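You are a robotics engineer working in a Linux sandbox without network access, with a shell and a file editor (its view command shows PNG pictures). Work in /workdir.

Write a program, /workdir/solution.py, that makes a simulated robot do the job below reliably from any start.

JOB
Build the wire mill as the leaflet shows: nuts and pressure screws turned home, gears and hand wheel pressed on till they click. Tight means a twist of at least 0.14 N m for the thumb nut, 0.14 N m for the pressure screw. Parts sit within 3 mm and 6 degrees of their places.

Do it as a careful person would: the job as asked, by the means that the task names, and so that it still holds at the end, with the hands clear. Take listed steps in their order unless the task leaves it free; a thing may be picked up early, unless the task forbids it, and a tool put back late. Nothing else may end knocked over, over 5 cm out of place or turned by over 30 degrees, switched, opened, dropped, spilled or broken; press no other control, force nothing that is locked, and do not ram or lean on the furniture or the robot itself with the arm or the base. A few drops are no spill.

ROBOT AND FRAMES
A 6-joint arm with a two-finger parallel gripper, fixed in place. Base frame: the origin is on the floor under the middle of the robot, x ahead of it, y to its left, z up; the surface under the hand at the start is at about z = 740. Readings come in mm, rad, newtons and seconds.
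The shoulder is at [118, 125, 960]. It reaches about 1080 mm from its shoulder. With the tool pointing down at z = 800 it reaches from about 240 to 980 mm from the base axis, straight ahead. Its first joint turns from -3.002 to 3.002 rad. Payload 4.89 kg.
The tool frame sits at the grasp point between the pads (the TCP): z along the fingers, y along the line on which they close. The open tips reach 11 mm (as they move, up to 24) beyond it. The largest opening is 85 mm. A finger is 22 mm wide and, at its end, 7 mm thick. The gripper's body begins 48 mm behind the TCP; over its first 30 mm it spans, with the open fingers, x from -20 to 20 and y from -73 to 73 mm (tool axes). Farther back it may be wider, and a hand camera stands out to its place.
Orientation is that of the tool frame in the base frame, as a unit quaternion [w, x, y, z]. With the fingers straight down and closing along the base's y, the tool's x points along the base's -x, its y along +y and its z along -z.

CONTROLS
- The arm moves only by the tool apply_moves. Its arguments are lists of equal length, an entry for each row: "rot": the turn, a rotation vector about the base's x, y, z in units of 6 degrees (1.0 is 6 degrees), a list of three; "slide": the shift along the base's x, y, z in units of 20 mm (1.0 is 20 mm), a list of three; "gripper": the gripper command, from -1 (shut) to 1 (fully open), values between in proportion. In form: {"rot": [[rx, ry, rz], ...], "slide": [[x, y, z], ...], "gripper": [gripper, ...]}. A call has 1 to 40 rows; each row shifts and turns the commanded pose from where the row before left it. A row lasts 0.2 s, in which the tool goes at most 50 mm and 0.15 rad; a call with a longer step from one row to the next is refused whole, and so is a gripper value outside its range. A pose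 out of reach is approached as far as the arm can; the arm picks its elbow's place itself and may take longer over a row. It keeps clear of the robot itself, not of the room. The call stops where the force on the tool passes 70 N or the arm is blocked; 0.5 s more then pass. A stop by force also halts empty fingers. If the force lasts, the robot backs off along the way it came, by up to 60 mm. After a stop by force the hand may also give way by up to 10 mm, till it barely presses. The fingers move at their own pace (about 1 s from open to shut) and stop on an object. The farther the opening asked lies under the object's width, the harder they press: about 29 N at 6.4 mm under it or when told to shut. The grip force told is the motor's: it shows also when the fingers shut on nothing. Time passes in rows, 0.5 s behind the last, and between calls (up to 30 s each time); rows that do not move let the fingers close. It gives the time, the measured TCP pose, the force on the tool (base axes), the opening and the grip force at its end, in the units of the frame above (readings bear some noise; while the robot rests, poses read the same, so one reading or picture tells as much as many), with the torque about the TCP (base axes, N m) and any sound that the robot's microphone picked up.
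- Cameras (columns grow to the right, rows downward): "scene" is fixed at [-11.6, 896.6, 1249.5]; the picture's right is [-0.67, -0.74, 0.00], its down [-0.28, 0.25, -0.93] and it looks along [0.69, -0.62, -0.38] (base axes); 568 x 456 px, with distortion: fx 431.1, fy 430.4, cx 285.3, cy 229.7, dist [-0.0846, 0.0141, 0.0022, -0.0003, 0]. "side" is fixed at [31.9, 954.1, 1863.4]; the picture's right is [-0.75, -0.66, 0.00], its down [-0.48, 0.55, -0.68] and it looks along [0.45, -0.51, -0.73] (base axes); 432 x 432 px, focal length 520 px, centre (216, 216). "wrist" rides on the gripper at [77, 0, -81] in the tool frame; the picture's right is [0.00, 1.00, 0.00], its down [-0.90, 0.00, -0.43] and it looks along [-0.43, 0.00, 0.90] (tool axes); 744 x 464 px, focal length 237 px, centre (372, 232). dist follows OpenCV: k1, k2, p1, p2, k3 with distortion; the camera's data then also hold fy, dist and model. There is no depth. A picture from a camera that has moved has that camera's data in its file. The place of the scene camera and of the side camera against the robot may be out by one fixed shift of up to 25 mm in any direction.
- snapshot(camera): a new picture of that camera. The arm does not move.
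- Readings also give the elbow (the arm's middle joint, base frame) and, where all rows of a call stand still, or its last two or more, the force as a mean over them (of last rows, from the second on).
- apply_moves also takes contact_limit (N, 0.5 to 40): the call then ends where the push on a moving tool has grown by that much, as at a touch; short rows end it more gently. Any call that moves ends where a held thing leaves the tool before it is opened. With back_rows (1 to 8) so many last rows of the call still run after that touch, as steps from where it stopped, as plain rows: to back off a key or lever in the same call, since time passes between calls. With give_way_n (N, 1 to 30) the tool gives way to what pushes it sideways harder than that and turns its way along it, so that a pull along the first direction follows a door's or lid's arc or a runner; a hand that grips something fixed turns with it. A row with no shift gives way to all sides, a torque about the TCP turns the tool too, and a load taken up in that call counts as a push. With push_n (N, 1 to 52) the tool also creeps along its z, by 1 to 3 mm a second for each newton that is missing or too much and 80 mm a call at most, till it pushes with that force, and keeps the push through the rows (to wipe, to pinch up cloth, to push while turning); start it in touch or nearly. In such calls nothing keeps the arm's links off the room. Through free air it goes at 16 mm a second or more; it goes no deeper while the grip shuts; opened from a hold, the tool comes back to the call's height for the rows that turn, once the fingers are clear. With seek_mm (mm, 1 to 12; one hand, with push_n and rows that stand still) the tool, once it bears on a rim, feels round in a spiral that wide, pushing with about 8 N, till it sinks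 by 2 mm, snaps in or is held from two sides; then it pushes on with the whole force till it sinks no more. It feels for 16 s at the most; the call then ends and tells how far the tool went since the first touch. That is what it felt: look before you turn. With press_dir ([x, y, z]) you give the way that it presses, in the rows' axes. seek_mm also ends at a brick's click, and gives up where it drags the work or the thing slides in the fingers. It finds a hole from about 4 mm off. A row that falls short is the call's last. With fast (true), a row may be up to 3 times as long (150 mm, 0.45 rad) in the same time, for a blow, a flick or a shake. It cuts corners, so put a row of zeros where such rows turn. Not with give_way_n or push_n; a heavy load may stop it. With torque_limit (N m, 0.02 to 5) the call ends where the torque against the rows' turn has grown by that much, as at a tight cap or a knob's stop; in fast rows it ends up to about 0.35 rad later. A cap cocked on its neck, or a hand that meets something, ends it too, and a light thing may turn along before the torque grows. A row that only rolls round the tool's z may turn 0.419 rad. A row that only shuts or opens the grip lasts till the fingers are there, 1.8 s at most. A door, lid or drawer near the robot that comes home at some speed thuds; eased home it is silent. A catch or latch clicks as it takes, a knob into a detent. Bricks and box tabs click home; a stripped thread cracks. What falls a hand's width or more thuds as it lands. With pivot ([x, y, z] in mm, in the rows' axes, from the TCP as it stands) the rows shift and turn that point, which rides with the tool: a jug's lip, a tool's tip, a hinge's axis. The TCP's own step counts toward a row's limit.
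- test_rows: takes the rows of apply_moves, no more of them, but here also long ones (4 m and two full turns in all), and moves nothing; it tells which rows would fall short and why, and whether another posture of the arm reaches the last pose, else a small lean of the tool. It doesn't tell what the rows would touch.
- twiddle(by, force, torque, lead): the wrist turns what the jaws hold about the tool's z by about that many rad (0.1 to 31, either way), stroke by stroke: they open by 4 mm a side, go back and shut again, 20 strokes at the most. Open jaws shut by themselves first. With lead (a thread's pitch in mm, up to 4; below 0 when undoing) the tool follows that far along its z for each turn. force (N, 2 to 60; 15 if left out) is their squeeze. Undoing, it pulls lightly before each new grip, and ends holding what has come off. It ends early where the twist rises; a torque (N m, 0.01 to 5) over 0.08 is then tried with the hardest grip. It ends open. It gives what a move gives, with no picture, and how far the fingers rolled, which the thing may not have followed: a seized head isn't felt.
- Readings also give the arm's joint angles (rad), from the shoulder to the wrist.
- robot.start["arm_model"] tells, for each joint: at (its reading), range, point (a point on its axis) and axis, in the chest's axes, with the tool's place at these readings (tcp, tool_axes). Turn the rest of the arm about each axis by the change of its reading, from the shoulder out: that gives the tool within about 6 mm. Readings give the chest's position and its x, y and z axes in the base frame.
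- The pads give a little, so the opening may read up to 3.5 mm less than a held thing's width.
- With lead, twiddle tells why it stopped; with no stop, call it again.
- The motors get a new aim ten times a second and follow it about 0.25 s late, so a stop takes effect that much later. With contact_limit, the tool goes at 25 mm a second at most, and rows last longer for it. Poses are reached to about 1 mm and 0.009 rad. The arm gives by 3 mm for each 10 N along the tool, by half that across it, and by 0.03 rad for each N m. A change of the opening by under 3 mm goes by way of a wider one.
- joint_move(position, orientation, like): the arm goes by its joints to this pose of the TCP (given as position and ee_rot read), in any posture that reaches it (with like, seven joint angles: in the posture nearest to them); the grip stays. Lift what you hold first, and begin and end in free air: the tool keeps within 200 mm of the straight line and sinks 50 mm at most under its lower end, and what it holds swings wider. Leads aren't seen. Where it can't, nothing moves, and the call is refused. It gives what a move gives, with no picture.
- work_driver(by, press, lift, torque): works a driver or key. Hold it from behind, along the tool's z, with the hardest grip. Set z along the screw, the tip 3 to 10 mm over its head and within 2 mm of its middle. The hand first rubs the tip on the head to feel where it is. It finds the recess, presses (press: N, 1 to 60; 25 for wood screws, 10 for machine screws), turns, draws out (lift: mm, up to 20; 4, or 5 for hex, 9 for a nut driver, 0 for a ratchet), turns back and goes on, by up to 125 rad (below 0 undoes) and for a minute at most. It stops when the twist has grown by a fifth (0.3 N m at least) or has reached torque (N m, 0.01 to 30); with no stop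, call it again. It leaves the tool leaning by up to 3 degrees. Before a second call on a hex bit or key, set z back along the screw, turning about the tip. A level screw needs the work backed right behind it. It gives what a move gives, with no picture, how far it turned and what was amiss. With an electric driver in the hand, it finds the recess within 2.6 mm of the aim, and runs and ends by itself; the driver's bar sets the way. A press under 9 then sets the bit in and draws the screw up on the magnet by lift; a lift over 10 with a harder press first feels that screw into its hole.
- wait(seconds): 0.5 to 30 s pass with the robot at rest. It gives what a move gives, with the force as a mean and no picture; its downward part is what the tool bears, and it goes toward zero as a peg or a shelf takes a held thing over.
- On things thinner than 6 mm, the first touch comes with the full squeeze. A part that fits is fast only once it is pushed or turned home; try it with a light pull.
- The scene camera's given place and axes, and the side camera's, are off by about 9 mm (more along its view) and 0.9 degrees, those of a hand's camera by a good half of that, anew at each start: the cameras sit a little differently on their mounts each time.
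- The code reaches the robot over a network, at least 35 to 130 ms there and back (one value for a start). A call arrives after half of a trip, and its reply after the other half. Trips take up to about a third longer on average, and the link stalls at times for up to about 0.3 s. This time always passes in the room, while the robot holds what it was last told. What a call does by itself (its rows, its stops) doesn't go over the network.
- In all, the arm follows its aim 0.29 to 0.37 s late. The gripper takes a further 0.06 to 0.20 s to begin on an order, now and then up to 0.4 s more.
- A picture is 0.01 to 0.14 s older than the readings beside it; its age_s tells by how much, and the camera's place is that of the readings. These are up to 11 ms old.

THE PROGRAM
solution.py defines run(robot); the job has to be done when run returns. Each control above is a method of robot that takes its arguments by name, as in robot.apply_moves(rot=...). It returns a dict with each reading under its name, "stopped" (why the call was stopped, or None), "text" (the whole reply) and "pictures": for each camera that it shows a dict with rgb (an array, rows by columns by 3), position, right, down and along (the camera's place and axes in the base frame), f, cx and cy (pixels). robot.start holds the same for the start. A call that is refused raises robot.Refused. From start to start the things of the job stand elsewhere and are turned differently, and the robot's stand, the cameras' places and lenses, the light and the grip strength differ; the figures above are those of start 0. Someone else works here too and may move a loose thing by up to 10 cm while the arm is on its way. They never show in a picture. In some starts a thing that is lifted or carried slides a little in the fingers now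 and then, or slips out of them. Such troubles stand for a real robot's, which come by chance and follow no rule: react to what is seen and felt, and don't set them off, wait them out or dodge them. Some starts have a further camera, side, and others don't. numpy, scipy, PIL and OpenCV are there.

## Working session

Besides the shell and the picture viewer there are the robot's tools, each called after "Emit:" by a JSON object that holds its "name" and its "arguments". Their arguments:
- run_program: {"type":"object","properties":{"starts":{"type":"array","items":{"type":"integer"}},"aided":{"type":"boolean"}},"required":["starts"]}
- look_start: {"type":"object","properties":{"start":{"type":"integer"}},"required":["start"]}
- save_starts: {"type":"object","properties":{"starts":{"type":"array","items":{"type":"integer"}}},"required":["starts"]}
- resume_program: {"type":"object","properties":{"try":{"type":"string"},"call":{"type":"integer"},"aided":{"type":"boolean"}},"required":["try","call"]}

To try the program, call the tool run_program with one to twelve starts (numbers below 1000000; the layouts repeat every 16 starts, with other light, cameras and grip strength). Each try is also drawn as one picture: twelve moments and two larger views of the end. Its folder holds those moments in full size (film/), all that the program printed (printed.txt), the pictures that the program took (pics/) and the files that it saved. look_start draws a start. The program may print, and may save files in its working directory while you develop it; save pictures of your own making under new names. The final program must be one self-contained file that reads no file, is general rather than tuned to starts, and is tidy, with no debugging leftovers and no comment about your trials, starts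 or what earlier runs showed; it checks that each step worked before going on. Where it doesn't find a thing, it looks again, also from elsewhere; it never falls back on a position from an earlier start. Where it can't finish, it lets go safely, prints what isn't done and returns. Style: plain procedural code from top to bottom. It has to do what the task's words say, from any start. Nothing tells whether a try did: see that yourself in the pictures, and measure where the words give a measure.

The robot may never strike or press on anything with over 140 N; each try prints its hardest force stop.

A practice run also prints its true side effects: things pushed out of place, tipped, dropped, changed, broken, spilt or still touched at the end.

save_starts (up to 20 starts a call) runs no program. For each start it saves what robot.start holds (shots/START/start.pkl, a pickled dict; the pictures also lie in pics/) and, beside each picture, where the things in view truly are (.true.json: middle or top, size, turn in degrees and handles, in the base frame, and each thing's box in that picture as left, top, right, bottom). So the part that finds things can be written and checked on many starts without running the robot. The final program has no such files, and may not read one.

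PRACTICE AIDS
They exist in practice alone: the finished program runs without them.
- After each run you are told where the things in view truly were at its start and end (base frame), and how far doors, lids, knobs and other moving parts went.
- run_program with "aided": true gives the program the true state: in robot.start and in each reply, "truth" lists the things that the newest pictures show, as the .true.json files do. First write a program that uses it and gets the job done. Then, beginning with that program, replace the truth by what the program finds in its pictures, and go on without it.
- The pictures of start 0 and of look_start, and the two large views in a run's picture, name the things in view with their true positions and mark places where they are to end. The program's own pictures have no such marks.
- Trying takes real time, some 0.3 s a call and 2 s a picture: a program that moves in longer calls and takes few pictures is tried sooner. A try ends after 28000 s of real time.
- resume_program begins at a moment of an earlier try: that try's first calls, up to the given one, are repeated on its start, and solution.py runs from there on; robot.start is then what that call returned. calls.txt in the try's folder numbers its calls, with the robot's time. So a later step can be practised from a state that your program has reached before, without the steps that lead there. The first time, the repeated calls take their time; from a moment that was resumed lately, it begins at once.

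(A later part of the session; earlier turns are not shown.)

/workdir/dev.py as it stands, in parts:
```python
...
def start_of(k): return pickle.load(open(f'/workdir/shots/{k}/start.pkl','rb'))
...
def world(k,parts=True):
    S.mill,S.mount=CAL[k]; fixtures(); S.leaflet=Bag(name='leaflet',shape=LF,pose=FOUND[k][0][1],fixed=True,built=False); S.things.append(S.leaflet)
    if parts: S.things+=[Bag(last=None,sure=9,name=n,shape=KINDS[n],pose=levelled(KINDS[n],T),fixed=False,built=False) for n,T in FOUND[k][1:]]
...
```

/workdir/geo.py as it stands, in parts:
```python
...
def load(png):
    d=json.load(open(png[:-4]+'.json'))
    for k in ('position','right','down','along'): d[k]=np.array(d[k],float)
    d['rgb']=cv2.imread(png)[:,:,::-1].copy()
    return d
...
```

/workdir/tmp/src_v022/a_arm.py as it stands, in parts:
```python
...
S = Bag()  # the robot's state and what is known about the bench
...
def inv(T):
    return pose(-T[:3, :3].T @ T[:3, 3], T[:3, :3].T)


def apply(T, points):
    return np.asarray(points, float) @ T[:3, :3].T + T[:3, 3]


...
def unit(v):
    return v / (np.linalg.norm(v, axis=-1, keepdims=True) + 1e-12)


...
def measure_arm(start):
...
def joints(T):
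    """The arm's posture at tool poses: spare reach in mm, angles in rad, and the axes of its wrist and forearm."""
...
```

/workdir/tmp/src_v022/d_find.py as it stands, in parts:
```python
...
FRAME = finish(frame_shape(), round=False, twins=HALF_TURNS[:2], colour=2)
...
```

```bash
cd /workdir && cat src/a_arm.py && cat src/g_plan.py
```

```text
# ---------------------------------------------------------------- poses
# Poses are 4x4 matrices in mm. Once the mill is found, all of them are in the mill's frame: the origin is
# under the middle of the mill on the mat, x points away from the robot and y runs along the rolls.

X, Y, Z = np.eye(3)
DOWN = np.diag([-1.0, 1.0, -1.0])
S = Bag()  # the robot's state and what is known about the bench


class Trouble(Exception):
    """A step did not work out; the message says why."""


def turn(axis, degrees):
    return Rotation.from_rotvec(np.asarray(axis, float) * np.radians(degrees)).as_matrix()


def rotvec(R):
    return Rotation.from_matrix(R).as_rotvec()


def pose(p=(0, 0, 0), R=np.eye(3)):
    T = np.eye(4)
    T[:3, :3], T[:3, 3] = R, p
    return T


def inv(T):
    return pose(-T[:3, :3].T @ T[:3, 3], T[:3, :3].T)


def apply(T, points):
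    return np.asarray(points, float) @ T[:3, :3].T + T[:3, 3]


def shifted(T, by):
    return pose(by) @ T


def unit(v):
    return v / (np.linalg.norm(v, axis=-1, keepdims=True) + 1e-12)


def angle(a, b):
    return np.degrees(np.arccos(np.clip(unit(a) @ unit(b), -1, 1)))


def tilt(T):
    """How far tool poses are from pointing straight down, in degrees."""
    return np.degrees(np.arccos(np.clip(-T[..., 2, 2], -1, 1)))


def apart(A, B):
    """Distance in mm and angle in degrees between two poses."""
    return np.linalg.norm(A[:3, 3] - B[:3, 3]), np.degrees(np.linalg.norm(rotvec(A[:3, :3] @ B[:3, :3].T)))


def swing(a, b):
    """The shortest rotation that takes direction a to direction b."""
    axis = np.cross(a, b)
    if np.linalg.norm(axis) < 1e-9:
        axis = np.cross(a, [0.6, 0.48, 0.64])
    return turn(unit(axis), angle(a, b))


def hand(yaw, lean=0.0):
    """Tool axes pointing down, leaning away from the camera's side by lean and turned by yaw."""
    return turn(Z, yaw) @ turn(Y, -lean) @ DOWN


# ---------------------------------------------------------------- the arm

def measure_arm(start):
    model = start["arm_model"]
    point, axis = np.array(model["point"]), np.array(model["axis"])

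    def link(i, j):
        return np.linalg.norm(np.cross(point[j] - point[i], axis[1]))

    S.arm = Bag(base=point[0] + start["chest position"], side=(point[6] - point[0]) @ axis[1],
                stretch=link(1, 3) + link(3, 4), wrist=(point[6] - point[5]) @ -axis[5],
                tool=np.linalg.norm(point[6] - model["tcp"]) + (point[6] - point[5]) @ axis[6],
                roll=model["range"][6][1])


def joints(T):
    """The arm's posture at tool poses: spare reach in mm, angles in rad, and the axes of its wrist and forearm."""
    T = S.mill @ T
    x, z = T[..., :3, 0], T[..., :3, 2]
    c = T[..., :3, 3] - S.arm.tool * z - S.arm.base
    base = np.arctan2(c[..., 1], c[..., 0]) - np.arcsin(np.minimum(1, S.arm.side / np.hypot(c[..., 0], c[..., 1])))
    n = np.stack([-np.sin(base), np.cos(base), 0 * base], axis=-1)
    e = unit(np.cross(z, n))
    end = c - S.arm.side * n - S.arm.wrist * e
    spare = S.arm.stretch - np.linalg.norm(end, axis=-1)
    rise = np.sqrt(np.maximum(0, spare * (2 * S.arm.stretch - spare)))[..., None] / 2
    return Bag(spare=spare, base=base, bend=np.arccos(np.clip(np.sum(z * n, -1), -1, 1)),
               roll=np.arctan2(np.sum(np.cross(-e, x) * z, -1), np.sum(-e * x, -1)),
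               links=[(c + 60 * z, c - 20 * z), (c + 10 * e, c - (S.arm.wrist + 10) * e),
                      (c - S.arm.wrist * e, end - 14 * n), (end + 7 * n, end / 2 + rise * np.cross(unit(end), n))])


def reachable(T):
    """Whether the arm gets to tool poses and keeps off the walls there."""
    j = joints(T)
    ends = apply(inv(S.mill), np.array(j.links) + S.arm.base)
    return (((ends[..., 0] < S.back_wall - 45) & (ends[..., 1] > S.side_wall + 35)).all((0, 1)) & (j.spare > 6)
            & (j.spare < 600) & (abs(j.bend - np.pi / 2) < 1.15) & (abs(j.roll) < S.arm.roll - 0.15))


def unwound_yaw(T):
    """The tool's yaw in degrees, counted on as the wrist is wound."""
    j, R = joints(T), swing(T[:3, 2], -Z) @ T[:3, :3]
    near = np.degrees(j.base - j.roll - np.arctan2(S.mill[1, 0], S.mill[0, 0]))
    return near + (np.degrees(np.arctan2(-R[0, 1], R[1, 1])) - near + 180) % 360 - 180


def between(A, B, step, degrees):
    """Poses from A on to B: a straight line, with the wrist turning the way that its range allows."""
    a, b = unwound_yaw(A), unwound_yaw(B)
    la, lb = rotvec(swing(-Z, A[:3, 2])), rotvec(swing(-Z, B[:3, 2]))
    spin = np.hypot(b - a, np.degrees(np.linalg.norm(lb - la)))
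    n = int(max(1, np.ceil(apart(A, B)[0] / step), np.ceil(spin / degrees)))
    return [pose(A[:3, 3] + u * (B[:3, 3] - A[:3, 3]),
                 Rotation.from_rotvec(la + u * (lb - la)).as_matrix() @ hand(a + u * (b - a)))
            for u in np.arange(1, n + 1) / n]


def take(reply):
    """Keep the readings of a reply. Returns why the call stopped or that the arm has met something, else None."""
    w, x, y, z = reply["ee_rot"]
    met = "leant" in reply["text"] and "leant" not in S.reply["text"]
    S.reply, S.gap = reply, reply["finger_gap"]
    S.tool = inv(S.mill) @ pose(reply["position"], Rotation.from_quat([x, y, z, w]).as_matrix())
    S.force = S.mill[:3, :3].T @ (reply.get("mean force") or reply["contact_force"])
    S.heard += reply.get("heard") or ""
    return reply["stopped"] or ("the arm leant on something" if met else None)


def follow(poses, gaps=None, **options):
    """Run one row for each pose, starting from the measured one. Returns why it stopped early, or None."""
    gaps = [S.asked] * len(poses) if gaps is None else gaps
    R, chain = S.mill[:3, :3], [S.tool] + list(poses)
    slide = [(R @ (B[:3, 3] - A[:3, 3]) / 20).round(6).tolist() for A, B in zip(chain, poses)]
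    rot = [(R @ rotvec(B[:3, :3] @ A[:3, :3].T) / np.radians(6)).round(6).tolist() for A, B in zip(chain, poses)]
    gripper = [float(np.clip(gap / 42.5 - 1, -1, 1)) for gap in gaps]
    S.asked = gaps[-1]
    for i in range(0, len(poses), 40):
        rows = slice(i, i + 40)
        stopped = take(S.robot.apply_moves(slide=slide[rows], rot=rot[rows], gripper=gripper[rows], **options))
        if stopped:
            return stopped
    return None


def rows_to(goals, step=42.0, degrees=7.5):
    """Poses for the rows that lead through the goals in straight lines."""
    return [T for A, B in zip([S.tool, *goals], goals) for T in between(A, B, step, degrees)]


def grip(gap):
    follow([S.tool], [gap])


# ---------------------------------------------------------------- keeping clear of things

MAP = np.array([(-450, -800), (550, 800)])
FLOOR = np.float32(ground(np.stack(np.mgrid[slice(*MAP[:, 0]), slice(*MAP[:, 1])], axis=-1)))


def footprint(thing):
    """The cells that a thing covers on the map of the bench, and how high it stands in each."""
    if getattr(thing, "mapped", None) is not thing.pose:
        hull = apply(thing.pose, thing.shape.hull)[:, :2]
        low, high = np.clip([hull.min(0) - 4, hull.max(0) + 5], *MAP).astype(int)
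        xy = np.stack(np.mgrid[low[0]:high[0], low[1]:high[1]], axis=-1, dtype=np.float32)
        tops = np.full(xy.shape[:2], TABLE, np.float32)
        for planes in np.float32(carried(thing.shape.bulk, thing.pose)):
            up = np.where(abs(planes[:, 2]) < 1e-4, 1e-4, planes[:, 2])
            z = (0.2 - xy @ planes[:, :2].T - planes[:, 3]) / up
            top = z[..., up > 0].min(-1)
            tops = np.where(top > z[..., up < 0].max(-1), np.maximum(tops, top), tops)
        thing.mapped, thing.cells = thing.pose, (tuple(map(slice, low - MAP[0], high - MAP[0])), tops)
    return thing.cells


def relief(margin, but=()):
    """A height map of the bench with a cell for each mm, where all things are wider by a margin."""
    heights = FLOOR.copy()
    for thing in S.things:
        if thing.pose is not None and all(thing is not other for other in but):
            cells, tops = footprint(thing)
            heights[cells] = np.maximum(heights[cells], tops)
    form = cv2.MORPH_ELLIPSE if margin < 6 else cv2.MORPH_RECT
    return cv2.dilate(heights, cv2.getStructuringElement(form, (2 * margin + 1,) * 2))


def height_over(heights, points):
    cells = np.clip(points[..., :2] + np.float32(0.5 - MAP[0]), 0, np.float32(heights.shape) - 1).astype(np.int32)
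    return points[..., 2] - heights[cells[..., 0], cells[..., 1]]


def headroom(heights, poses, points):
    """How far points that ride with each of the poses stay above a height map."""
    poses = np.float32(poses)
    return height_over(heights, np.float32(points) @ poses[:, :3, :3].mT + poses[:, None, :3, 3]).min(1)


@cache
def hand_points(gap, closed):
    """Points on the hand's surface, close together on the fingertips."""
    points = []
    for low, high in hand_boxes(gap, closed):
        step, more = (3.3, 0) if high[2] > 0 else (8, 1.5) if high[2] > -47 else (12, 3)
        axes = [np.linspace(a - more, b + more, int((b - a) / step) + 2) for a, b in zip(low, high)]
        cloud = np.array(list(product(*axes)))
        points.append(cloud[((cloud == cloud[0]) | (cloud == cloud[-1])).any(1)])
    return np.float32(np.vstack(points))


def spikes():
    """The tops of the mill's studs and of the top plate's pin, which are too thin for a height map."""
    return np.array([(21, 42, 136), (-21, -42, 136), (0, 0, 160 if len(built()) > 9 else 0)])


def arm_room(heights, poses):
    """How far the wrist and the forearm stay above a height map and off the spikes, at tool poses."""
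    links = np.float32(apply(inv(S.mill), np.array(joints(np.array(poses)).links) + S.arm.base))
    start, run = links[:, 0], links[:, 1] - links[:, 0]
    centres = np.array([start + u * run for u in np.linspace(0, 1, 6, dtype=np.float32)])
    room = height_over(heights, centres[..., None, :] - np.float32(43 * SPIRAL[:66:3])).min((0, 1, 3))
    for top in spikes():
        u = np.clip(np.sum((top - start) * run, -1) / np.sum(run * run, -1), 0, 1)
        room = np.minimum(room, np.linalg.norm(start + u[..., None] * run - top, axis=-1).min(0) - 46)
    return room


def caught(poses, points, gap, closed, margin=0.0):
    """For each tool pose and each point, whether the point is within a margin of the hand."""
    poses = np.float32(poses)
    x, y, z = ((np.float32(points) - poses[:, None, :3, 3]) @ poses[:, :3, :3]).transpose(2, 0, 1).copy()
    y, hit = abs(y), False
    for a, b in np.float32(hand_boxes(gap, closed)[6:] + np.multiply.outer((-margin, margin), (1, 1, 1))):
        hit = hit | (x > a[0]) & (x < b[0]) & (y > a[1]) & (y < b[1]) & (z > a[2]) & (z < b[2])
    return hit


# ---------------------------------------------------------------- choosing a grasp

HOVER = 58  # how far back from a grasp the hand stops to look


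def grasps(s):
    """All the ways to hold a shape: tool poses in its frame, how poor each hold is, and its pinch."""
    poses, costs, pinches = [], [], []
    offsets = np.array(list(product(range(-8, 9, 2), [0], np.arange(-6, 19, 1.5))))
    for (k, way), lean in product(enumerate(s.pinches), np.arange(0, 360, 7.5)):
        R = turn(Y, lean) @ DOWN
        patch = np.insert(way.patch, 1, 0, axis=1) @ R
        tips = patch.mean(0) + offsets
        depth, aside = tips[:, 2:] - patch[:, 2], abs(tips[:, :1] - patch[:, 0])
        held = (depth > 0.5) & (depth < 36) & (aside < 10.5)
        count, bite = held.sum(1) + 1e-9, (depth * held).max(1) + 1e-9
        middle = held @ patch / count[:, None]
        spread = np.sqrt(abs(held @ np.sum(patch ** 2, 1) / count - np.sum(middle ** 2, 1)))
        off = np.linalg.norm((middle - s.mass @ way.frames[0] @ R)[:, ::2], axis=1)
        cost = off / 20 + abs(offsets[:, 0]) / 12 + 2 / (1 + spread) + 8 / bite + 0.5 * (1 - count / len(patch))
        good = (count > 2.5) & (bite > 4)
        G = np.tile(pose(R=R), (good.sum(), 1, 1))
        G[:, :3, 3] = (tips[good] - tip_reach(way.width) * Z) @ R.T
        for frame, flip in product(way.frames, HALF_TURNS[:2]):
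            poses.append(np.float32(pose(R=frame) @ G @ pose(R=flip)))
            costs.append(cost[good] + way.cost)
            pinches += [k] * len(G)
    return np.vstack(poses), np.concatenate(costs), np.array(pinches)


@cache
def hand_corners(gap, closed):
    return np.vstack([corners(*b) for b in hand_boxes(gap, closed)])


def likely_grasps(thing, but, worst=np.inf):
    """The grasps of a part that are in reach where it lies and pass a rough check for room."""
    s, found = thing.shape, []
    G, cost, pinches = grasps(s)
    T = np.float32(thing.pose) @ G
    index = np.flatnonzero((tilt(T) < 61) & (abs(T[:, 2, 1]) < 0.7))
    index = index[reachable(T[index]) & reachable(T[index] @ pose(-HOVER * Z))]
    cost[index] += ((tilt(T[index]) / 45) ** 2 + 2 * abs(T[index, 2, 1]) + 1.5 * np.minimum(0, T[index, 2, 0]) ** 2
                    + abs(joints(T[index]).roll - joints(S.tool).roll) / 12)
    for F in S.failed:
        cost += 4 * ((np.linalg.norm(T[:, :3, 3] - F[:3, 3], axis=1) < 20) & (T[:, :3, 2] @ F[:3, 2] > 0.96)
                     & (abs(T[:, :3, 1] @ F[:3, 1]) > 0.9))
    maps = [relief(margin, (thing, *but)) for margin in (4, 1)]
    for k, way in enumerate(way for way in s.pinches if way.cost < worst):
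        left, width = index[pinches[index] == k], way.width + 1 + 4.5 * len(s.outer)
        for heights, wider, extra in zip(maps, (15, 7), (0, 0.5)):
            opening = min(85, way.width + wider + 3 * len(s.outer))
            some = left[headroom(heights, T[left], hand_corners(opening, way.width)) > 1.4]
            some = some[~caught(G[some], s.hull[::1 + len(s.hull) // 40], width + 5, width).any(1)]
            some = some[arm_room(heights, T[some]) > 4] if len(some) else some
            found += [Bag(G=G[i].astype(float), cost=cost[i] + extra, pinch=way, opening=opening, heights=heights)
                      for i in some]
    return found


def is_free(heights, T, grasp):
    """Whether the hand can come to T along its fingers and close there."""
    line = [T @ pose(-back * Z) for back in (0, 10, 22, 38, HOVER)]
    return (headroom(heights, line[:1], hand_points(grasp.opening, grasp.pinch.width))[0] > 1.4
            and headroom(heights, line[1:], hand_points(grasp.opening, grasp.opening)).min() > 1.4
            and arm_room(heights, line[::4]).min() > 4
            and not caught(line, spikes(), grasp.opening, grasp.pinch.width, 6).any())


def can_take(thing, grasp):
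    """Whether a grasp is free of other things and meets the part nowhere but at the pads."""
    if not hasattr(grasp, "free"):
        s, line = thing.shape, [grasp.G @ pose(-back * Z) for back in (-1.5, 15)]
        width = grasp.pinch.width + 1 + 4.5 * len(s.outer)
        grasp.free = (is_free(grasp.heights, thing.pose @ grasp.G, grasp)
                      and not caught(line, s.skin, width + 5, width).any())
    return grasp.free


def seats_of(thing, step):
    """The poses in which a part may end, each with what it costs to choose it."""
    s = thing.shape
    spins = range(0, 360, 30) if s.round or step.name == "hand wheel" else [0]
    seats = [(step.pose @ pose(R=F @ turn(Z, a)), 3.0 * (a > 0 and not s.round)) for F in s.twins for a in spins]
    return [(seat, cost + apart(seat, thing.pose)[1] / 200) for seat, cost in seats]


def plan_step(thing, step, but=()):
    """A grasp that takes a part straight to its place, with the seat and how far short of it to let go; or None."""
    start = -step.way * (step.entry + step.lead)
    around, seats = relief(4, (thing, *but, *built())), seats_of(thing, step)
    if headroom(around, [shifted(step.pose, u * start) for u in (0, 0.5, 1)], thing.shape.skin).min() < 3:
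        return None
    found, options = likely_grasps(thing, but, 1), []
    G, costs = np.reshape([grasp.G for grasp in found], (-1, 4, 4)), np.array([grasp.cost for grasp in found])
    for k, (seat, extra) in enumerate(seats):
        T = seat @ G
        index = np.flatnonzero((tilt(T) < step.lean + 1) & (abs(T[:, 2, 1]) < 0.05) & (T[:, :3, 2] @ step.way > -0.01)
                               & (abs(T[:, :3, 1] @ step.across) < 0.05))
        index = index[reachable(T[index]) & reachable(shifted(T[index], start + 30 * Z))]
        effort = costs + extra + (tilt(T) / 45) ** 2 + 3 * np.maximum(0, T[:, :3, 0] @ step.way)
        options += [(effort[i] + drop / 10, i, k, drop, found[i].pinch.width)
                    for i in index for drop in np.arange(0, step.drop + 0.1, 2.5)]
    _, index, seat, drop, width = np.reshape(sorted(options), (-1, 5)).T
    T = np.array([seat for seat, _ in seats])[seat.astype(int)] @ G[index.astype(int)]
    T[:, :3, 3] -= np.outer(drop, step.way)
    mill = np.vstack([apply(t.pose, t.shape.skin) + step.way * back for t in built() for back in (0, 7, 14)])
    left = np.arange(len(T))
    while len(left):
        k, left = left[0], left[1:]
        grasp, gaps = found[int(index[k])], (min(85, round(width[k] + 7)), width[k])
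        hit = mill[caught(T[k:k + 1], mill, *gaps, 1.2)[0]]
        line = [shifted(T[k], u * (start + drop[k] * step.way)) for u in (0, 0.5, 1)]
        if len(hit):
            left = left[(width[left] != width[k]) | ~caught(T[left], hit[::1 + len(hit) // 4], *gaps, 1.2).any(1)]
        elif min(headroom(around, line, hand_points(*gaps)).min() + 5, arm_room(around, line).min()) < 8:
            left = left[(T[left, :3, :3] * T[k, :3, :3]).sum((1, 2)) < 2.999]
        elif not can_take(thing, grasp):
            left = left[index[left] != index[k]]
        else:
            return Bag(**vars(grasp), seat=seats[int(seat[k])][0], drop=drop[k])
    return None


def free_spots(thing, but):
    """Places on the mat, away from the mill's gear side, with room for a leaning hand; the nearest first."""
    heights, spots, chosen = relief(1, (thing, *but)), grid(380, 10)[:, :2], []
    room = cv2.distanceTransform(np.uint8(heights == 0), cv2.DIST_L2, 3)[tuple((spots - MAP[0]).astype(int).T)]
    room[(abs(spots[:, 0]) < 85) & (spots[:, 1] < 0) & (spots[:, 1] > -200)] = 0
    spots, room = spots[room > room.max() / 3], room[room > room.max() / 3] - min(thing.shape.radius, 60)
    outward = spots - apply(inv(S.mill), S.arm.base)[:2]
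    T = np.array([pose((*xy, 28), hand(np.degrees(np.arctan2(y, x)), 42)) for xy, (x, y) in zip(spots, outward)])
    handy = reachable(T) & (arm_room(heights, T) > 15) & (headroom(heights, T, hand_points(50, 50)) > 0)
    T[:, :3, :3] = hand(0)
    way = np.linalg.norm(spots - thing.pose[:2, 3], axis=1) + np.hypot(*spots.T)
    for i in np.argsort(way / 40 - np.minimum(room, 35) - 25 * handy - 30 * (joints(T).spare > 25)):
        if room[i] > 8 and len(chosen) < 10 and all(np.linalg.norm(spots[i] - spot) > 35 for spot in chosen):
            chosen.append(spots[i])
    return chosen


def plan_aside(thing, step, but=()):
    """A grasp that sets a part down on free mat, as near to its final attitude as can be; or None.
    A squat part may be let go on an edge, from where it tips the rest of the way."""
    s, found, spots = thing.shape, likely_grasps(thing, but), free_spots(thing, but)
    if not found or not spots:
        return None
    G, costs = np.array([grasp.G for grasp in found]), np.array([grasp.cost for grasp in found])
    low = np.array([apply(grasp.G, hand_corners(grasp.opening, grasp.pinch.width)) for grasp in found], np.float32)
    heights, wanted, options = relief(4, (thing, *but)), [seat[2, :3] for seat, _ in seats_of(thing, step)], []
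    for rest, edge in product(s.rests[abs(s.rests).max(1) > 0.93], (0, 22, -22) if s.radius < 36 else [0]):
        top = min(wanted, key=lambda other: angle(rest, other))
        up = Rotation.from_rotvec(np.radians(edge) * G[:, :3, 1]).apply(rest)
        lean = np.degrees(np.arccos(np.clip(-np.sum(G[:, :3, 2] * up, 1), -1, 1)))
        drop = np.maximum(0, 1.5 + (up @ s.hull.T).min(1) - np.einsum("nij,nj->ni", low, up).min(1))
        effort = costs + (lean / 45) ** 2 + angle(rest, top) / 8 + drop / 4 + abs(edge) / 50
        index = np.flatnonzero((lean < 56) & (abs(G[:, :3, 1] @ rest) < 0.2) & (drop < 4.5))
        options += [(effort[i], i, up[i], np.cross(rest, np.cross(top, rest)), drop[i]) for i in index]
    for _, i, up, top, drop in sorted(options, key=lambda option: option[0])[:3000]:
        if can_take(thing, found[i]):
            seats = np.array([standing(s, turn(Z, yaw) @ swing(up, Z), xy, drop)
                              for xy in spots for yaw in range(0, 360, 30)])
            T, start = seats @ G[i], thing.pose @ G[i]
            outward = unit(seats[:, :3, 3] - apply(inv(S.mill), S.arm.base)) * (1, 1, 0)
            effort = (np.arange(len(T)) // 12 / 4 + abs(joints(T).roll - joints(start).roll) / 2
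                      + np.linalg.norm(T[:, :3, 2] - start[:3, 2], axis=1)
                      + 6 * np.sum(seats[:, :3, :3] @ top * outward, axis=1))
            index = np.flatnonzero(reachable(T) & reachable(T @ pose(-HOVER * Z))
                                   & (headroom(heights, seats, s.skin[::9]) > -2))
            for k in index[effort[index].argsort()]:
                if is_free(heights, T[k], found[i]):
                    return Bag(**vars(found[i]), seat=shifted(seats[k], -drop * Z), drop=drop)
    return None
```

```bash
cd /workdir && cat > tmp/t67.py <<'E'
exec(open('/workdir/dev.py').read())
world(12); 
cal=pickle.load(open('tmp/cal.pkl','rb'))
for k in range(12):
    s=12+16*k
    measure_arm(start_of(12))
    try: out=pickle.load(open(f'runs/023_start{s}/probe.pkl','rb'))
    except Exception as e: print(s,e); continue
    print('start',s,len(out))
    keys=[]
    for o in out:
        if o[:2] not in keys: keys.append(o[:2])
    for key in keys:
        rows=[o for o in out if o[:2]==key]
        txt=''
        for o in rows[-2:]:
            U=o[2]
            L=apply(inv(S.mill),np.array(joints(U[None]).links)+S.arm.base)[:,:,0]
            n=unit(L[2,0]-L[2,1]); og=L[3,0]; f=unit(L[3,1]-og); w=np.cross(n,f); e=unit(L[1,0]-L[1,1])
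            p=np.array([-21,-42,136.])
            q=(p-og)@np.c_[n,f,w]
            pts=FRAME.skin
            D=[]
            for a,b in L:
                u=np.clip((pts-a)@(b-a)/((b-a)@(b-a)),0,1); D.append(round(np.linalg.norm(a+u[:,None]*(b-a)-pts,axis=1).min()))
            txt+=f' | n{q[0]:.0f} f{q[1]:.0f} w{q[2]:.0f} r{np.hypot(q[1],q[2]):.1f} D{D}'
        t=rows[-1][4]
        import re
        m=re.findall(r'[^.\n]*(?:leant|blocked|force)[^.\n]*',t)
        print('  ',key,len(rows),rows[-1][3],txt,'\n       ',[x[:140] for x in m if 'leant' in x or 'blocked' in x])
print(S.arm)
E
python tmp/t67.py; for s in 12 28 44 60 76 92 108 124 140 156 172 188; do ls runs/023_start$s | tr '\n' ' '; echo; done | head -2
```

```text
start 12 51
   (0, 0) 13 True  | n-0 f-26 w-60 r65.1 D[146, 101, 65, 65] | n-0 f-26 w-58 r63.0 D[144, 99, 63, 63] 
        ['the forearm leant on something, up to 7 N']
   (-30, 0) 15 True  | n-30 f-23 w-52 r57.4 D[159, 114, 58, 64] | n-30 f-23 w-51 r55.5 D[157, 113, 56, 62] 
        ['the forearm leant on something, up to 5 N']
   (-55, 0) 23 True  | n-55 f-13 w-31 r33.6 D[163, 122, 46, 62] | n-54 f-13 w-30 r32.4 D[162, 121, 45, 61] 
        ['the forearm leant on something, up to 9 N']
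start 28 57
   (30, 0) 16 True  | n31 f-24 w-51 r56.4 D[124, 80, 56, 63] | n30 f-25 w-51 r56.2 D[124, 80, 56, 63] 
        ['the forearm leant on something, up to 16 N']
   (60, 0) 21 True  | n59 f-18 w-35 r39.2 D[102, 61, 39, 69] | n60 f-18 w-35 r39.2 D[103, 61, 39, 69] 
        ['the forearm leant on something, up to 15 N']
   (-45, 0) 20 True  | n-46 f-17 w-39 r42.8 D[161, 118, 49, 61] | n-47 f-16 w-38 r41.6 D[161, 118, 48, 61] 
        ['the forearm leant on something, up to 8 N']
start 44 37
   (-15, 0) 14 True  | n-15 f-24 w-57 r61.5 D[152, 107, 62, 63] | n-15 f-24 w-56 r60.9 D[151, 106, 61, 62] 
        ['the forearm leant on something, up to 13 N']
   (-65, 0) 23 True  | n-66 f-14 w-32 r34.5 D[174, 132, 55, 69] | n-66 f-13 w-31 r33.5 D[173, 132, 54, 68] 
        ['the forearm leant on something, up to 15 N']
start 60 23
   (-75, 0) 23 True  | n-76 f-14 w-30 r33.0 D[179, 141, 62, 70] | n-75 f-14 w-29 r32.0 D[178, 141, 61, 69] 
        ['the forearm leant on something, up to 7 N']
start 76 25
   (-88, 0) 25 True  | n-88 f-11 w-26 r28.3 D[185, 151, 65, 68] | n-89 f-11 w-25 r27.5 D[185, 152, 65, 68] 
        ['the forearm leant on something, up to 16 N']
start 92 29
   (0, 25) 13 True  | n-1 f-52 w-46 r69.3 D[144, 114, 69, 69] | n-1 f-50 w-44 r66.2 D[142, 111, 66, 66] 
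        ['the forearm leant on something, up to 5 N']
   (0, 42) 16 True  | n-1 f-65 w-25 r69.4 D[137, 119, 69, 69] | n0 f-65 w-24 r69.1 D[136, 118, 69, 69] 
        ['the forearm leant on something, up to 15 N']
start 108 130
   (0, -30) 16 True  | n2 f11 w-62 r62.6 D[144, 82, 61, 61] | n1 f12 w-60 r60.9 D[143, 81, 60, 59] 
        ['the forearm leant on something, up to 5 N']
   (0, -70) 57 True  | n-0 f42 w-60 r73.2 D[150, 79, 55, 59] | n1 f42 w-59 r72.2 D[149, 78, 54, 58] 
        ['the forearm leant on something, up to 6 N']
   (0, -130) 57 True  | n-1 f45 w-59 r74.1 D[151, 79, 54, 58] | n-1 f44 w-58 r73.4 D[151, 79, 54, 58] 
        ['the forearm leant on something, up to 20 N']
start 124 20
   (0, 55) 20 True  | n1 f-70 w-5 r70.4 D[129, 121, 69, 69] | n1 f-70 w-4 r70.4 D[129, 121, 69, 69] 
        ['the forearm leant on something, up to 12 N']
start 140 99
   (127, -20) 32 True  | n127 f-6 w-60 r60.4 D[145, 50, 60, 135] | n127 f-6 w-58 r58.4 D[143, 48, 58, 134] 
        ['the forearm leant on something, up to 5 N']
   (127, 0) 30 True  | n127 f-30 w-57 r64.0 D[144, 54, 63, 140] | n127 f-30 w-56 r63.5 D[144, 54, 62, 140] 
        ['the forearm leant on something, up to 16 N']
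   (127, -40) 37 True  | n126 f20 w-56 r59.9 D[143, 49, 59, 125] | n126 f21 w-55 r59.0 D[142, 49, 58, 124] 
        ['the forearm leant on something, up to 14 N']
start 156 67
   (95, -20) 33 True  | n94 f-3 w-58 r58.2 D[128, 57, 57, 108] | n94 f-3 w-56 r56.1 D[127, 55, 55, 106] 
        ['the forearm leant on something, up to 9 N']
   (155, -20) 34 True  | n154 f-6 w-57 r56.9 D[154, 52, 61, 156] | n154 f-6 w-55 r55.2 D[152, 51, 60, 155] 
        ['the forearm leant on something, up to 10 N']
start 172 19
   (-40, 30) 19 True  | n-40 f-48 w-25 r54.5 D[157, 130, 57, 67] | n-40 f-47 w-23 r52.5 D[156, 129, 56, 65] 
        ['the forearm leant on something, up to 5 N']
start 188 30
   (-40, -40) 16 True  | n-41 f24 w-65 r69.2 D[174, 112, 68, 69] | n-41 f25 w-63 r67.7 D[173, 111, 67, 67] 
        ['the forearm leant on something, up to 5 N']
   (-55, -50) 14 True  | n-54 f36 w-69 r78.0 D[190, 125, 68, 68] | n-54 f36 w-67 r76.3 D[189, 124, 65, 66] 
        ['the forearm leant on something, up to 5 N']
namespace(base=array([ 60.2,  -0.1, 960. ]), side=np.float64(133.88588000000001), stretch=np.float64(817.0449949713793), wrist=np.float64(99.994), tool=np.float64(242.07482037295935), roll=3.05433)
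calls.txt film film.png log.txt pics printed.txt probe.pkl solution.py 
calls.txt film film.png log.txt pics printed.txt probe.pkl solution.py 
```

```bash
cd /workdir && cat src/i_look.py; grep -n "arm_room\|spikes\|SPIRAL\|\.links" src/*.py | cut -c1-170
```

```text
# ---------------------------------------------------------------- getting about and looking

EYE = np.array([77.0, 0, -81])  # the wrist camera's place on the tool


def is_gripped():
    return S.gap > S.grasp.pinch.width - 6 and S.reply["grip_force"] > 8


def check_grip(stopped):
    if S.held and (not is_gripped() or "left" in (stopped or "")):
        raise Trouble(f"the {S.held.name} slipped out of the fingers")


def go(*goals, step=42.0, degrees=7.5):
    """Move through free air. If something is in the way, back off the way that the hand came."""
    path = [S.tool, *rows_to(goals, step, degrees)]
    stopped = follow(path[1:])
    check_grip(stopped)
    if stopped or apart(S.tool, goals[-1])[0] > 12:
        reached = np.argmin([sum(apart(S.tool, T)) for T in path])
        follow(rows_to(path[max(0, reached - 1)::-1][:2]))
        raise Trouble(f"the arm did not get through: {stopped or 'out of reach'}")


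def aim(T, within=0.7):
    """Correct what is left of the way to a pose."""
    for _ in range(3):
        off, degrees = apart(S.tool, T)
        if off > within or degrees > within + 0.2:
            go(T)


def safe_heights(poses):
    """How high the TCP has to be for hand, arm and load to pass over everything at each of the poses."""
    heights, points = np.maximum(relief(13), 42), hand_points(85, 0 if S.held else 40)
    if S.held:
        points = np.vstack([points, apply(S.hold, S.held.shape.skin)])
    return poses[:, 2, 3] + 12 - np.minimum(headroom(heights, poses, points), arm_room(heights, poses))


def travel(goal, gap=None):
    """Go to a pose, no higher than it takes to pass over everything."""
    S.asked = gap or S.asked
    path = np.array([S.tool] + between(S.tool, goal, 13, 2.5))
    steps = abs(np.subtract.outer(range(len(path)), range(len(path))))
    z = np.maximum(path[:, 2, 3], (safe_heights(path) - 9 * np.maximum(0, steps - 2)).max(1))
    path[:, 2, 3] = np.minimum(np.maximum.accumulate(z), np.maximum.accumulate(z[::-1])[::-1])
    rise, sink = int(path[0, 2, 3] > S.tool[2, 3] + 2), int(path[-1, 2, 3] > goal[2, 3] + 2)
    go(*[path[0]] * 2 * rise, *path[3:-1:3], *[path[-1]] * 2 * sink, goal, step=48, degrees=8)


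def look(target, distance, yaw, lean, off=0.0):
    """A view of a target from the given side, or from as near to that as the arm gets."""
    for more in range(0, 50, 5):
        R = hand(yaw * (1 - more / 60), lean + more)
        T = pose(target - distance * R @ turn(Y, -off) @ Z - R @ EYE, R)
        T[2, 3] = max(T[2, 3], safe_heights(T[None])[0])
        if reachable(T):
            break
    travel(T, 85)
    return snapshot()


def bluest(view):
    """Where on the bench a view shows something blue and as tall as the mill's frame."""
    r, _, b = np.log(cv2.resize(view.rgb, None, fx=0.5, fy=0.5, interpolation=cv2.INTER_AREA) + 8.0).transpose(2, 0, 1)
    blue, spots = ramp(b - r, 0.2, 0.8), grid(1000, 10)
    spots = spots[(spots[:, 0] > 400) & (np.hypot(*spots.T[:2]) > 600)]
    index, inside = pixels_of(view, spots[:, None] + np.vstack([grid(40, 20, [5]), grid(20, 20, (40, 70, 100))]))
    return spots[(blue.take(index) * inside).sum(1).argmax()]


def find_mill():
    """Find the mill's frame, roughly at first, and take the measure of it and of the camera. Returns the views."""
    guess = bluest(view_of(S.robot.start["pictures"]["scene"]))
    for x, y in [guess[:2], *product((650, 800), (0, 300, -300, 600))]:
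        options = [pose((x - back, y, 300), hand(0, 10)) for back in range(70, 400, 30)]
        go(shifted(S.tool, (300 - S.tool[2, 3]) * Z), next((T for T in options if reachable(T)), options[0]))
        view = snapshot()
        p = bluest(view)
        guesses = search(FRAME, [view], [pose(p, turn(Z, a)) for a in range(-90, 90, 4)], grid(36, 3), 3)
        fitted = [fit(FRAME, T, [view], (8, 6, 4, 3, 2, 1.5), (15, 15, 10, 1.5, 1.5, 6)) for T in guesses]
        share, T = max(((found / (due + 100), T) for T in fitted for due, found in [agreement(FRAME, T, [view])]),
                       key=lambda result: result[0])
        note('mill', guess, p, share, T)
        if share > 0.35:
            break
    else:
        raise Trouble("the mill's frame is not to be seen")
    S.mill = S.mill @ twin(FRAME, pose(T[:3, 3] * (1, 1, 0), swing(T[:3, 2], Z) @ T[:3, :3]), np.eye(4))
    S.back_wall, S.side_wall = BENCH[1, 0], BENCH[0, 1]
    take(S.reply)
    add_thing("frame", FRAME, np.eye(4), True)
    S.leaflet = add_thing("leaflet", finish(leaflet_shape()), pose((125, 0, TABLE)), True)
    views = [look(70 * Z, *side) for side in ((260, 0, 10, 5), (200, 0, 40), (200, -80, 30, 3), (200, 80, 30, 3),
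                                              (230, 150, 0, 15))]
    S.leaflet.pose, S.things = None, S.things[:1]
    align(views)
    calibrate(views, (4, 3, 2, 1.5))
    take(S.reply)
    return views


def sweep():
    """Views of the whole bench from above."""
    views = []
    for x, y in [(-130, y) for y in (-380, -190, 0, 190, 380)] + [(40, y) for y in (380, 190, 0, -190, -380)]:
        options = [pose((x - 3 * lean, y, 195), hand(0, lean)) for lean in range(0, 45, 5)]
        T = next((T for T in options if reachable(T)), None)
        if T is not None:
            T[2, 3] = max(T[2, 3], safe_heights(T[None])[0])
            travel(T, 85)
            views.append(snapshot())
    return views


def survey(views):
    """Find the leaflet and all the parts."""
    views += sweep()
    calibrate(views, (3, 2, 1.5, 1.5))
    take(S.reply)
    for x, y, *size in HOLDERS:
        add_thing("holder", finish(holder_shape(*size)), pose((x, y, 0)), True)
    for view in views[5:]:
        study(view)
    S.leaflet.pose = find_leaflet(views[5:])
    S.things.append(S.leaflet)
    for s in STEPS:
        add_thing(s.name, KINDS[s.name], pose(CRADLED[s.name], LEVEL) if s.name in CRADLED else None)
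    update(views)


def is_there(thing, views):
    """Whether the views bear out a part's pose, or None if they show too little of it."""
    s, chosen = thing.shape, best_views(views, thing.pose[:3, 3], 3, thing)
    if agreement(s, thing.pose, chosen, thing)[0] < 130:
        return None
    T = fit(s, thing.pose, chosen, (2, 1.5), (1, 1, 0.5, 1, 1, 2), but=thing)
    note('there', thing.name, len(chosen), clarity(thing, T, chosen), filled(s, T, chosen), mismatch(s, T, thing.pose))
    return bool(clarity(thing, T, chosen) > 1.1 and mismatch(s, T, thing.pose) < 3)


def update(views, centre=np.zeros(3), reach=700):
    """Forget the parts that are no longer where they were, and find the missing ones."""
    for view in views:
        study(view)
    for thing in loose():
        if apart(thing.pose, pose(centre))[0] < reach - 60 and is_there(thing, views) is False:
            forget(thing)
    find_parts(views, centre, reach)


def look_around(p):
    """Look at a place from three sides and take stock of the parts round it."""
    p = np.array([p[0], p[1], 10])
    yaws = (-65, 0, 65) if unwound_yaw(S.tool) < 0 else (65, 0, -65)
    views = [look(p, 215, yaw, 15) for yaw in yaws]
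    update(views, p, 230)
    return views


def look_at_mill():
    """Views of the mill from all round. If it has been pushed, the origin is moved along with it."""
    sides = [(230, 150, 0, 15), (200, 80, 30, 3), (200, 0, 40), (200, -80, 30, 3), (230, -150, 0, 15)]
    views = [look(70 * Z, *side) for side in sides[::-1 if unwound_yaw(S.tool) < 0 else 1]]
    T = fit(FRAME, np.eye(4), views, (10, 8, 6, 4, 3, 2, 1.5), (8, 8, 1e-3, 1e-3, 1e-3, 5), but=S.things[0])
    still, moved = shares(FRAME, [np.eye(4), T], views, S.things[0])
    note('mill at', still, moved, T)
    if moved > still + 0.04:
        S.mill, S.tool = S.mill @ T, inv(T) @ S.tool
        for thing in S.things:
            if thing.pose is not None and not thing.built:
                thing.pose = inv(T) @ thing.pose
    for view in views:
        study(view)
    return views


def hunt(name):
    """The loose parts of a name, after looking ever more widely for those that are missing."""
    def lost():
        return [thing for thing in missing() if thing.name == name]

    for thing in lost():
        if thing.pose is None and thing.last is not None:
            look_around(thing.last[:3, 3])
    if lost():
        update(sweep())
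    if lost():
        views = look_at_mill()
        for view in views:
            study_mill(view, KINDS[name].colour)
        find_parts(views, reach=100, anyhow=True, heights=range(14, 180, 11))
    for p in product((-120, 70), (-300, -100, 100, 300)):
        if lost():
            find_parts(look_around(p), np.array([*p, 0]), 200, anyhow=True)
    things = [thing for thing in loose() if thing.name == name]
    if not things:
        raise Trouble(f"no {name} is to be seen")
    return things


def confirm(thing):
    """Look whether a part and its neighbours still lie where they did. If not, find them anew."""
    s, view, was = thing.shape, snapshot(), thing.pose
    if agreement(s, was, [view], thing)[0] < 40:  # the mill hides it
        return True
    study(view)
    turned = [pose(was[:3, 3], turn(Z, a) @ was[:3, :3]) for a in range(-30, 31, 10)]
    fitted = [fit(s, T, [view], (4, 3, 2, 1.5), (1.5, 1.5, 1e-3, 1e-3, 1e-3, 4), but=thing)
              for T in (was, *search(s, [view], turned, grid(15, 1.5), 1), *[was @ F for F in s.flips])]
    own, *rivals = shares(s, fitted, [view], thing)
    again = doubts(s, was) > 0
    note('confirm', thing.name, own, np.array(rivals), clarity(thing, fitted[0], [view]), filled(s, fitted[0], [view]), mismatch(s, fitted[0], was), again, fitted[0])
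    if clarity(thing, fitted[0], [view]) < (0.9 if again else 1.3) or own < max(rivals) - (0.2 if again else 0.04):
        s.doubted.append(was)
        forget(thing)
        look_around(was[:3, 3])
        return False
    thing.pose, thing.sure = fitted[0], np.inf
    gone = [t for t in loose() if t is not thing and apart(t.pose, was)[0] < 170 and is_there(t, [view]) is False]
    if gone and not again:
        s.doubted.append(thing.pose)
        look_around((gone[0].pose[:3, 3] + was[:3, 3]) / 2)
        return False
    return True


def spun(thing, T, views):
    """The pose at T with the pinion's bar set right, of which its round body tells nothing."""
    if thing.name != "pinion":
        return T
    turned = [fit(thing.shape, T @ pose(R=turn(Z, a)), views, (3, 2, 1.5), (0.3, 0.3, 0.3, 0.3, 0.3, 2), but=thing)
              for a in range(-40, 41, 5)]
    return turned[shares(thing.shape, turned, views, thing).argmax()]


def look_in_hand():
    """Measure how the held part sits between the fingers. If it has slid, then most likely downwards."""
    s, view, T = S.held.shape, snapshot(), S.tool @ S.hold
    closing = S.tool[:3, 1]
    along = T[:3, 2] if abs(T[:3, 2] @ closing) < 0.7 else T[:3, 1]
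    axes = np.c_[np.cross(closing, along), closing, along]
    spin, pads = S.grasp.pinch.spin, S.tool @ pose(15 * Z)
    still = fit(s, T, [view], (3, 2, 1.5), (0.6, 0.1, 0.6, 0.3, 1.5, spin / 2), axes)
    turned = [pads @ pose(R=turn(Y, a)) @ inv(pads) @ T @ pose(R=turn(Z, b)) for a in range(-24, 25, 4)
              for b in ([0] if s.round or spin < 2 else range(-18, 19, 6))]
    shifts = grid(11, 1)[:, [0, 2, 1]] @ S.tool[:3, :3].T
    guesses = search(s, [view], turned, shifts, 3) + search(s, [view], [T], np.outer(range(2, 12), -Z), 1)
    slid = [fit(s, U, [view], (4, 3, 2, 1.5), (3, 0.1, 3, 0.3, 6, spin), axes) for U in guesses]
    odd = [min(0.2, 0.05 + 0.04 * np.hypot(*(U - T)[:2, 3])) for U in slid]
    best = (still, *slid)[np.argmax(shares(s, [still, *slid], [view]) - [0, *odd])]
    note('inhand', S.held.name, shares(s, [still, *slid], [view]), np.r_[(best - T)[:3, 3], np.degrees(rotvec(best[:3, :3] @ T[:3, :3].T))], best is still, best)
    S.hold = inv(S.tool) @ spun(S.held, best, [view])


def own_colour(thing, T, views):
    """The share of a part's visible surface that has the right colour in the views if it stands at T."""
    s, hits = thing.shape, [0.4]
    for view in views:
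        points = apply(T, s.skin[::1 + len(s.skin) // 300])
        planes = np.vstack([screens(view, T[:3, 3], s.radius, thing), carried(s.planes, T)])
        index, inside = pixels_of(view, points)
        index = index[inside & ~hidden(planes, points, camera(view)[:3, 3], 0.6)]
        hits += list(view.colours.reshape(-1, 5)[index, s.colour] / 255)
    return np.mean(hits)


def seen_in_mill(thing, step, home, views):
    """The pose in which the views show a part at home or on the way there, or None."""
    s, views = thing.shape, best_views(views, home[:3, 3], 3, thing) or views
    shifts = -np.outer(np.arange(step.entry + step.sink if len(views) > 1 else 1), step.way)
    fitted = [spun(thing, fit(s, T, views, (3, 2, 1.5), (1, 1, 1, 1, 1, 2), but=thing), views)
              for T in (home, *search(s, views, [home], shifts, 1))]
    share = shares(s, fitted, views, thing)
    best = int(share[1] > share[0] + 0.05)
    note('seated', step.name, len(views), share, clarity(thing, fitted[best], views), own_colour(thing, fitted[best], views), (fitted[best] - home)[:3, 3], apart(fitted[best], home)[1])
    seen = clarity(thing, fitted[best], views) > 1.5 and (thing.built or own_colour(thing, fitted[best], views) > 0.2)
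    return fitted[best] if seen else None


def is_home(T, home):
    return T is not None and apart(T, home)[0] < 3 and apart(T, home)[1] < 4.5
src/a_arm.py:107:    ends = apply(inv(S.mill), np.array(j.links) + S.arm.base)
src/c_sight.py:197:SPIRAL = np.array([turn(Z, 137.508 * i) @ turn(Y, np.degrees(np.arccos(1 - (i + 0.5) / 60))) @ Z for i in range(120)])
src/c_sight.py:201:    """64 evenly spread edge rows of a shape, as seen from the k-th direction of SPIRAL."""
src/c_sight.py:203:        rows = outline(s, SPIRAL[k] * max(220, 2 * s.radius))
src/c_sight.py:239:        rows = np.array([sketch(s, k) for k in (towards @ SPIRAL.T).argmax(1)])
src/e_parts.py:236:                                               for up in SPIRAL for yaw in range(0, 360, 18)], 14))
src/g_plan.py:59:def spikes():
src/g_plan.py:64:def arm_room(heights, poses):
src/g_plan.py:65:    """How far the wrist and the forearm stay above a height map and off the spikes, at tool poses."""
src/g_plan.py:66:    links = np.float32(apply(inv(S.mill), np.array(joints(np.array(poses)).links) + S.arm.base))
src/g_plan.py:69:    room = height_over(heights, centres[..., None, :] - np.float32(43 * SPIRAL[:66:3])).min((0, 1, 3))
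src/g_plan.py:70:    for top in spikes():
src/g_plan.py:140:            some = some[arm_room(heights, T[some]) > 4] if len(some) else some
src/g_plan.py:151:            and arm_room(heights, line[::4]).min() > 4
src/g_plan.py:152:            and not caught(line, spikes(), grasp.opening, grasp.pinch.width, 6).any())
src/g_plan.py:201:        elif min(headroom(around, line, hand_points(*gaps)).min() + 5, arm_room(around, line).min()) < 8:
src/g_plan.py:218:    handy = reachable(T) & (arm_room(heights, T) > 15) & (headroom(heights, T, hand_points(50, 50)) > 0)
src/i_look.py:41:    return poses[:, 2, 3] + 12 - np.minimum(headroom(heights, poses, points), arm_room(heights, poses))
```

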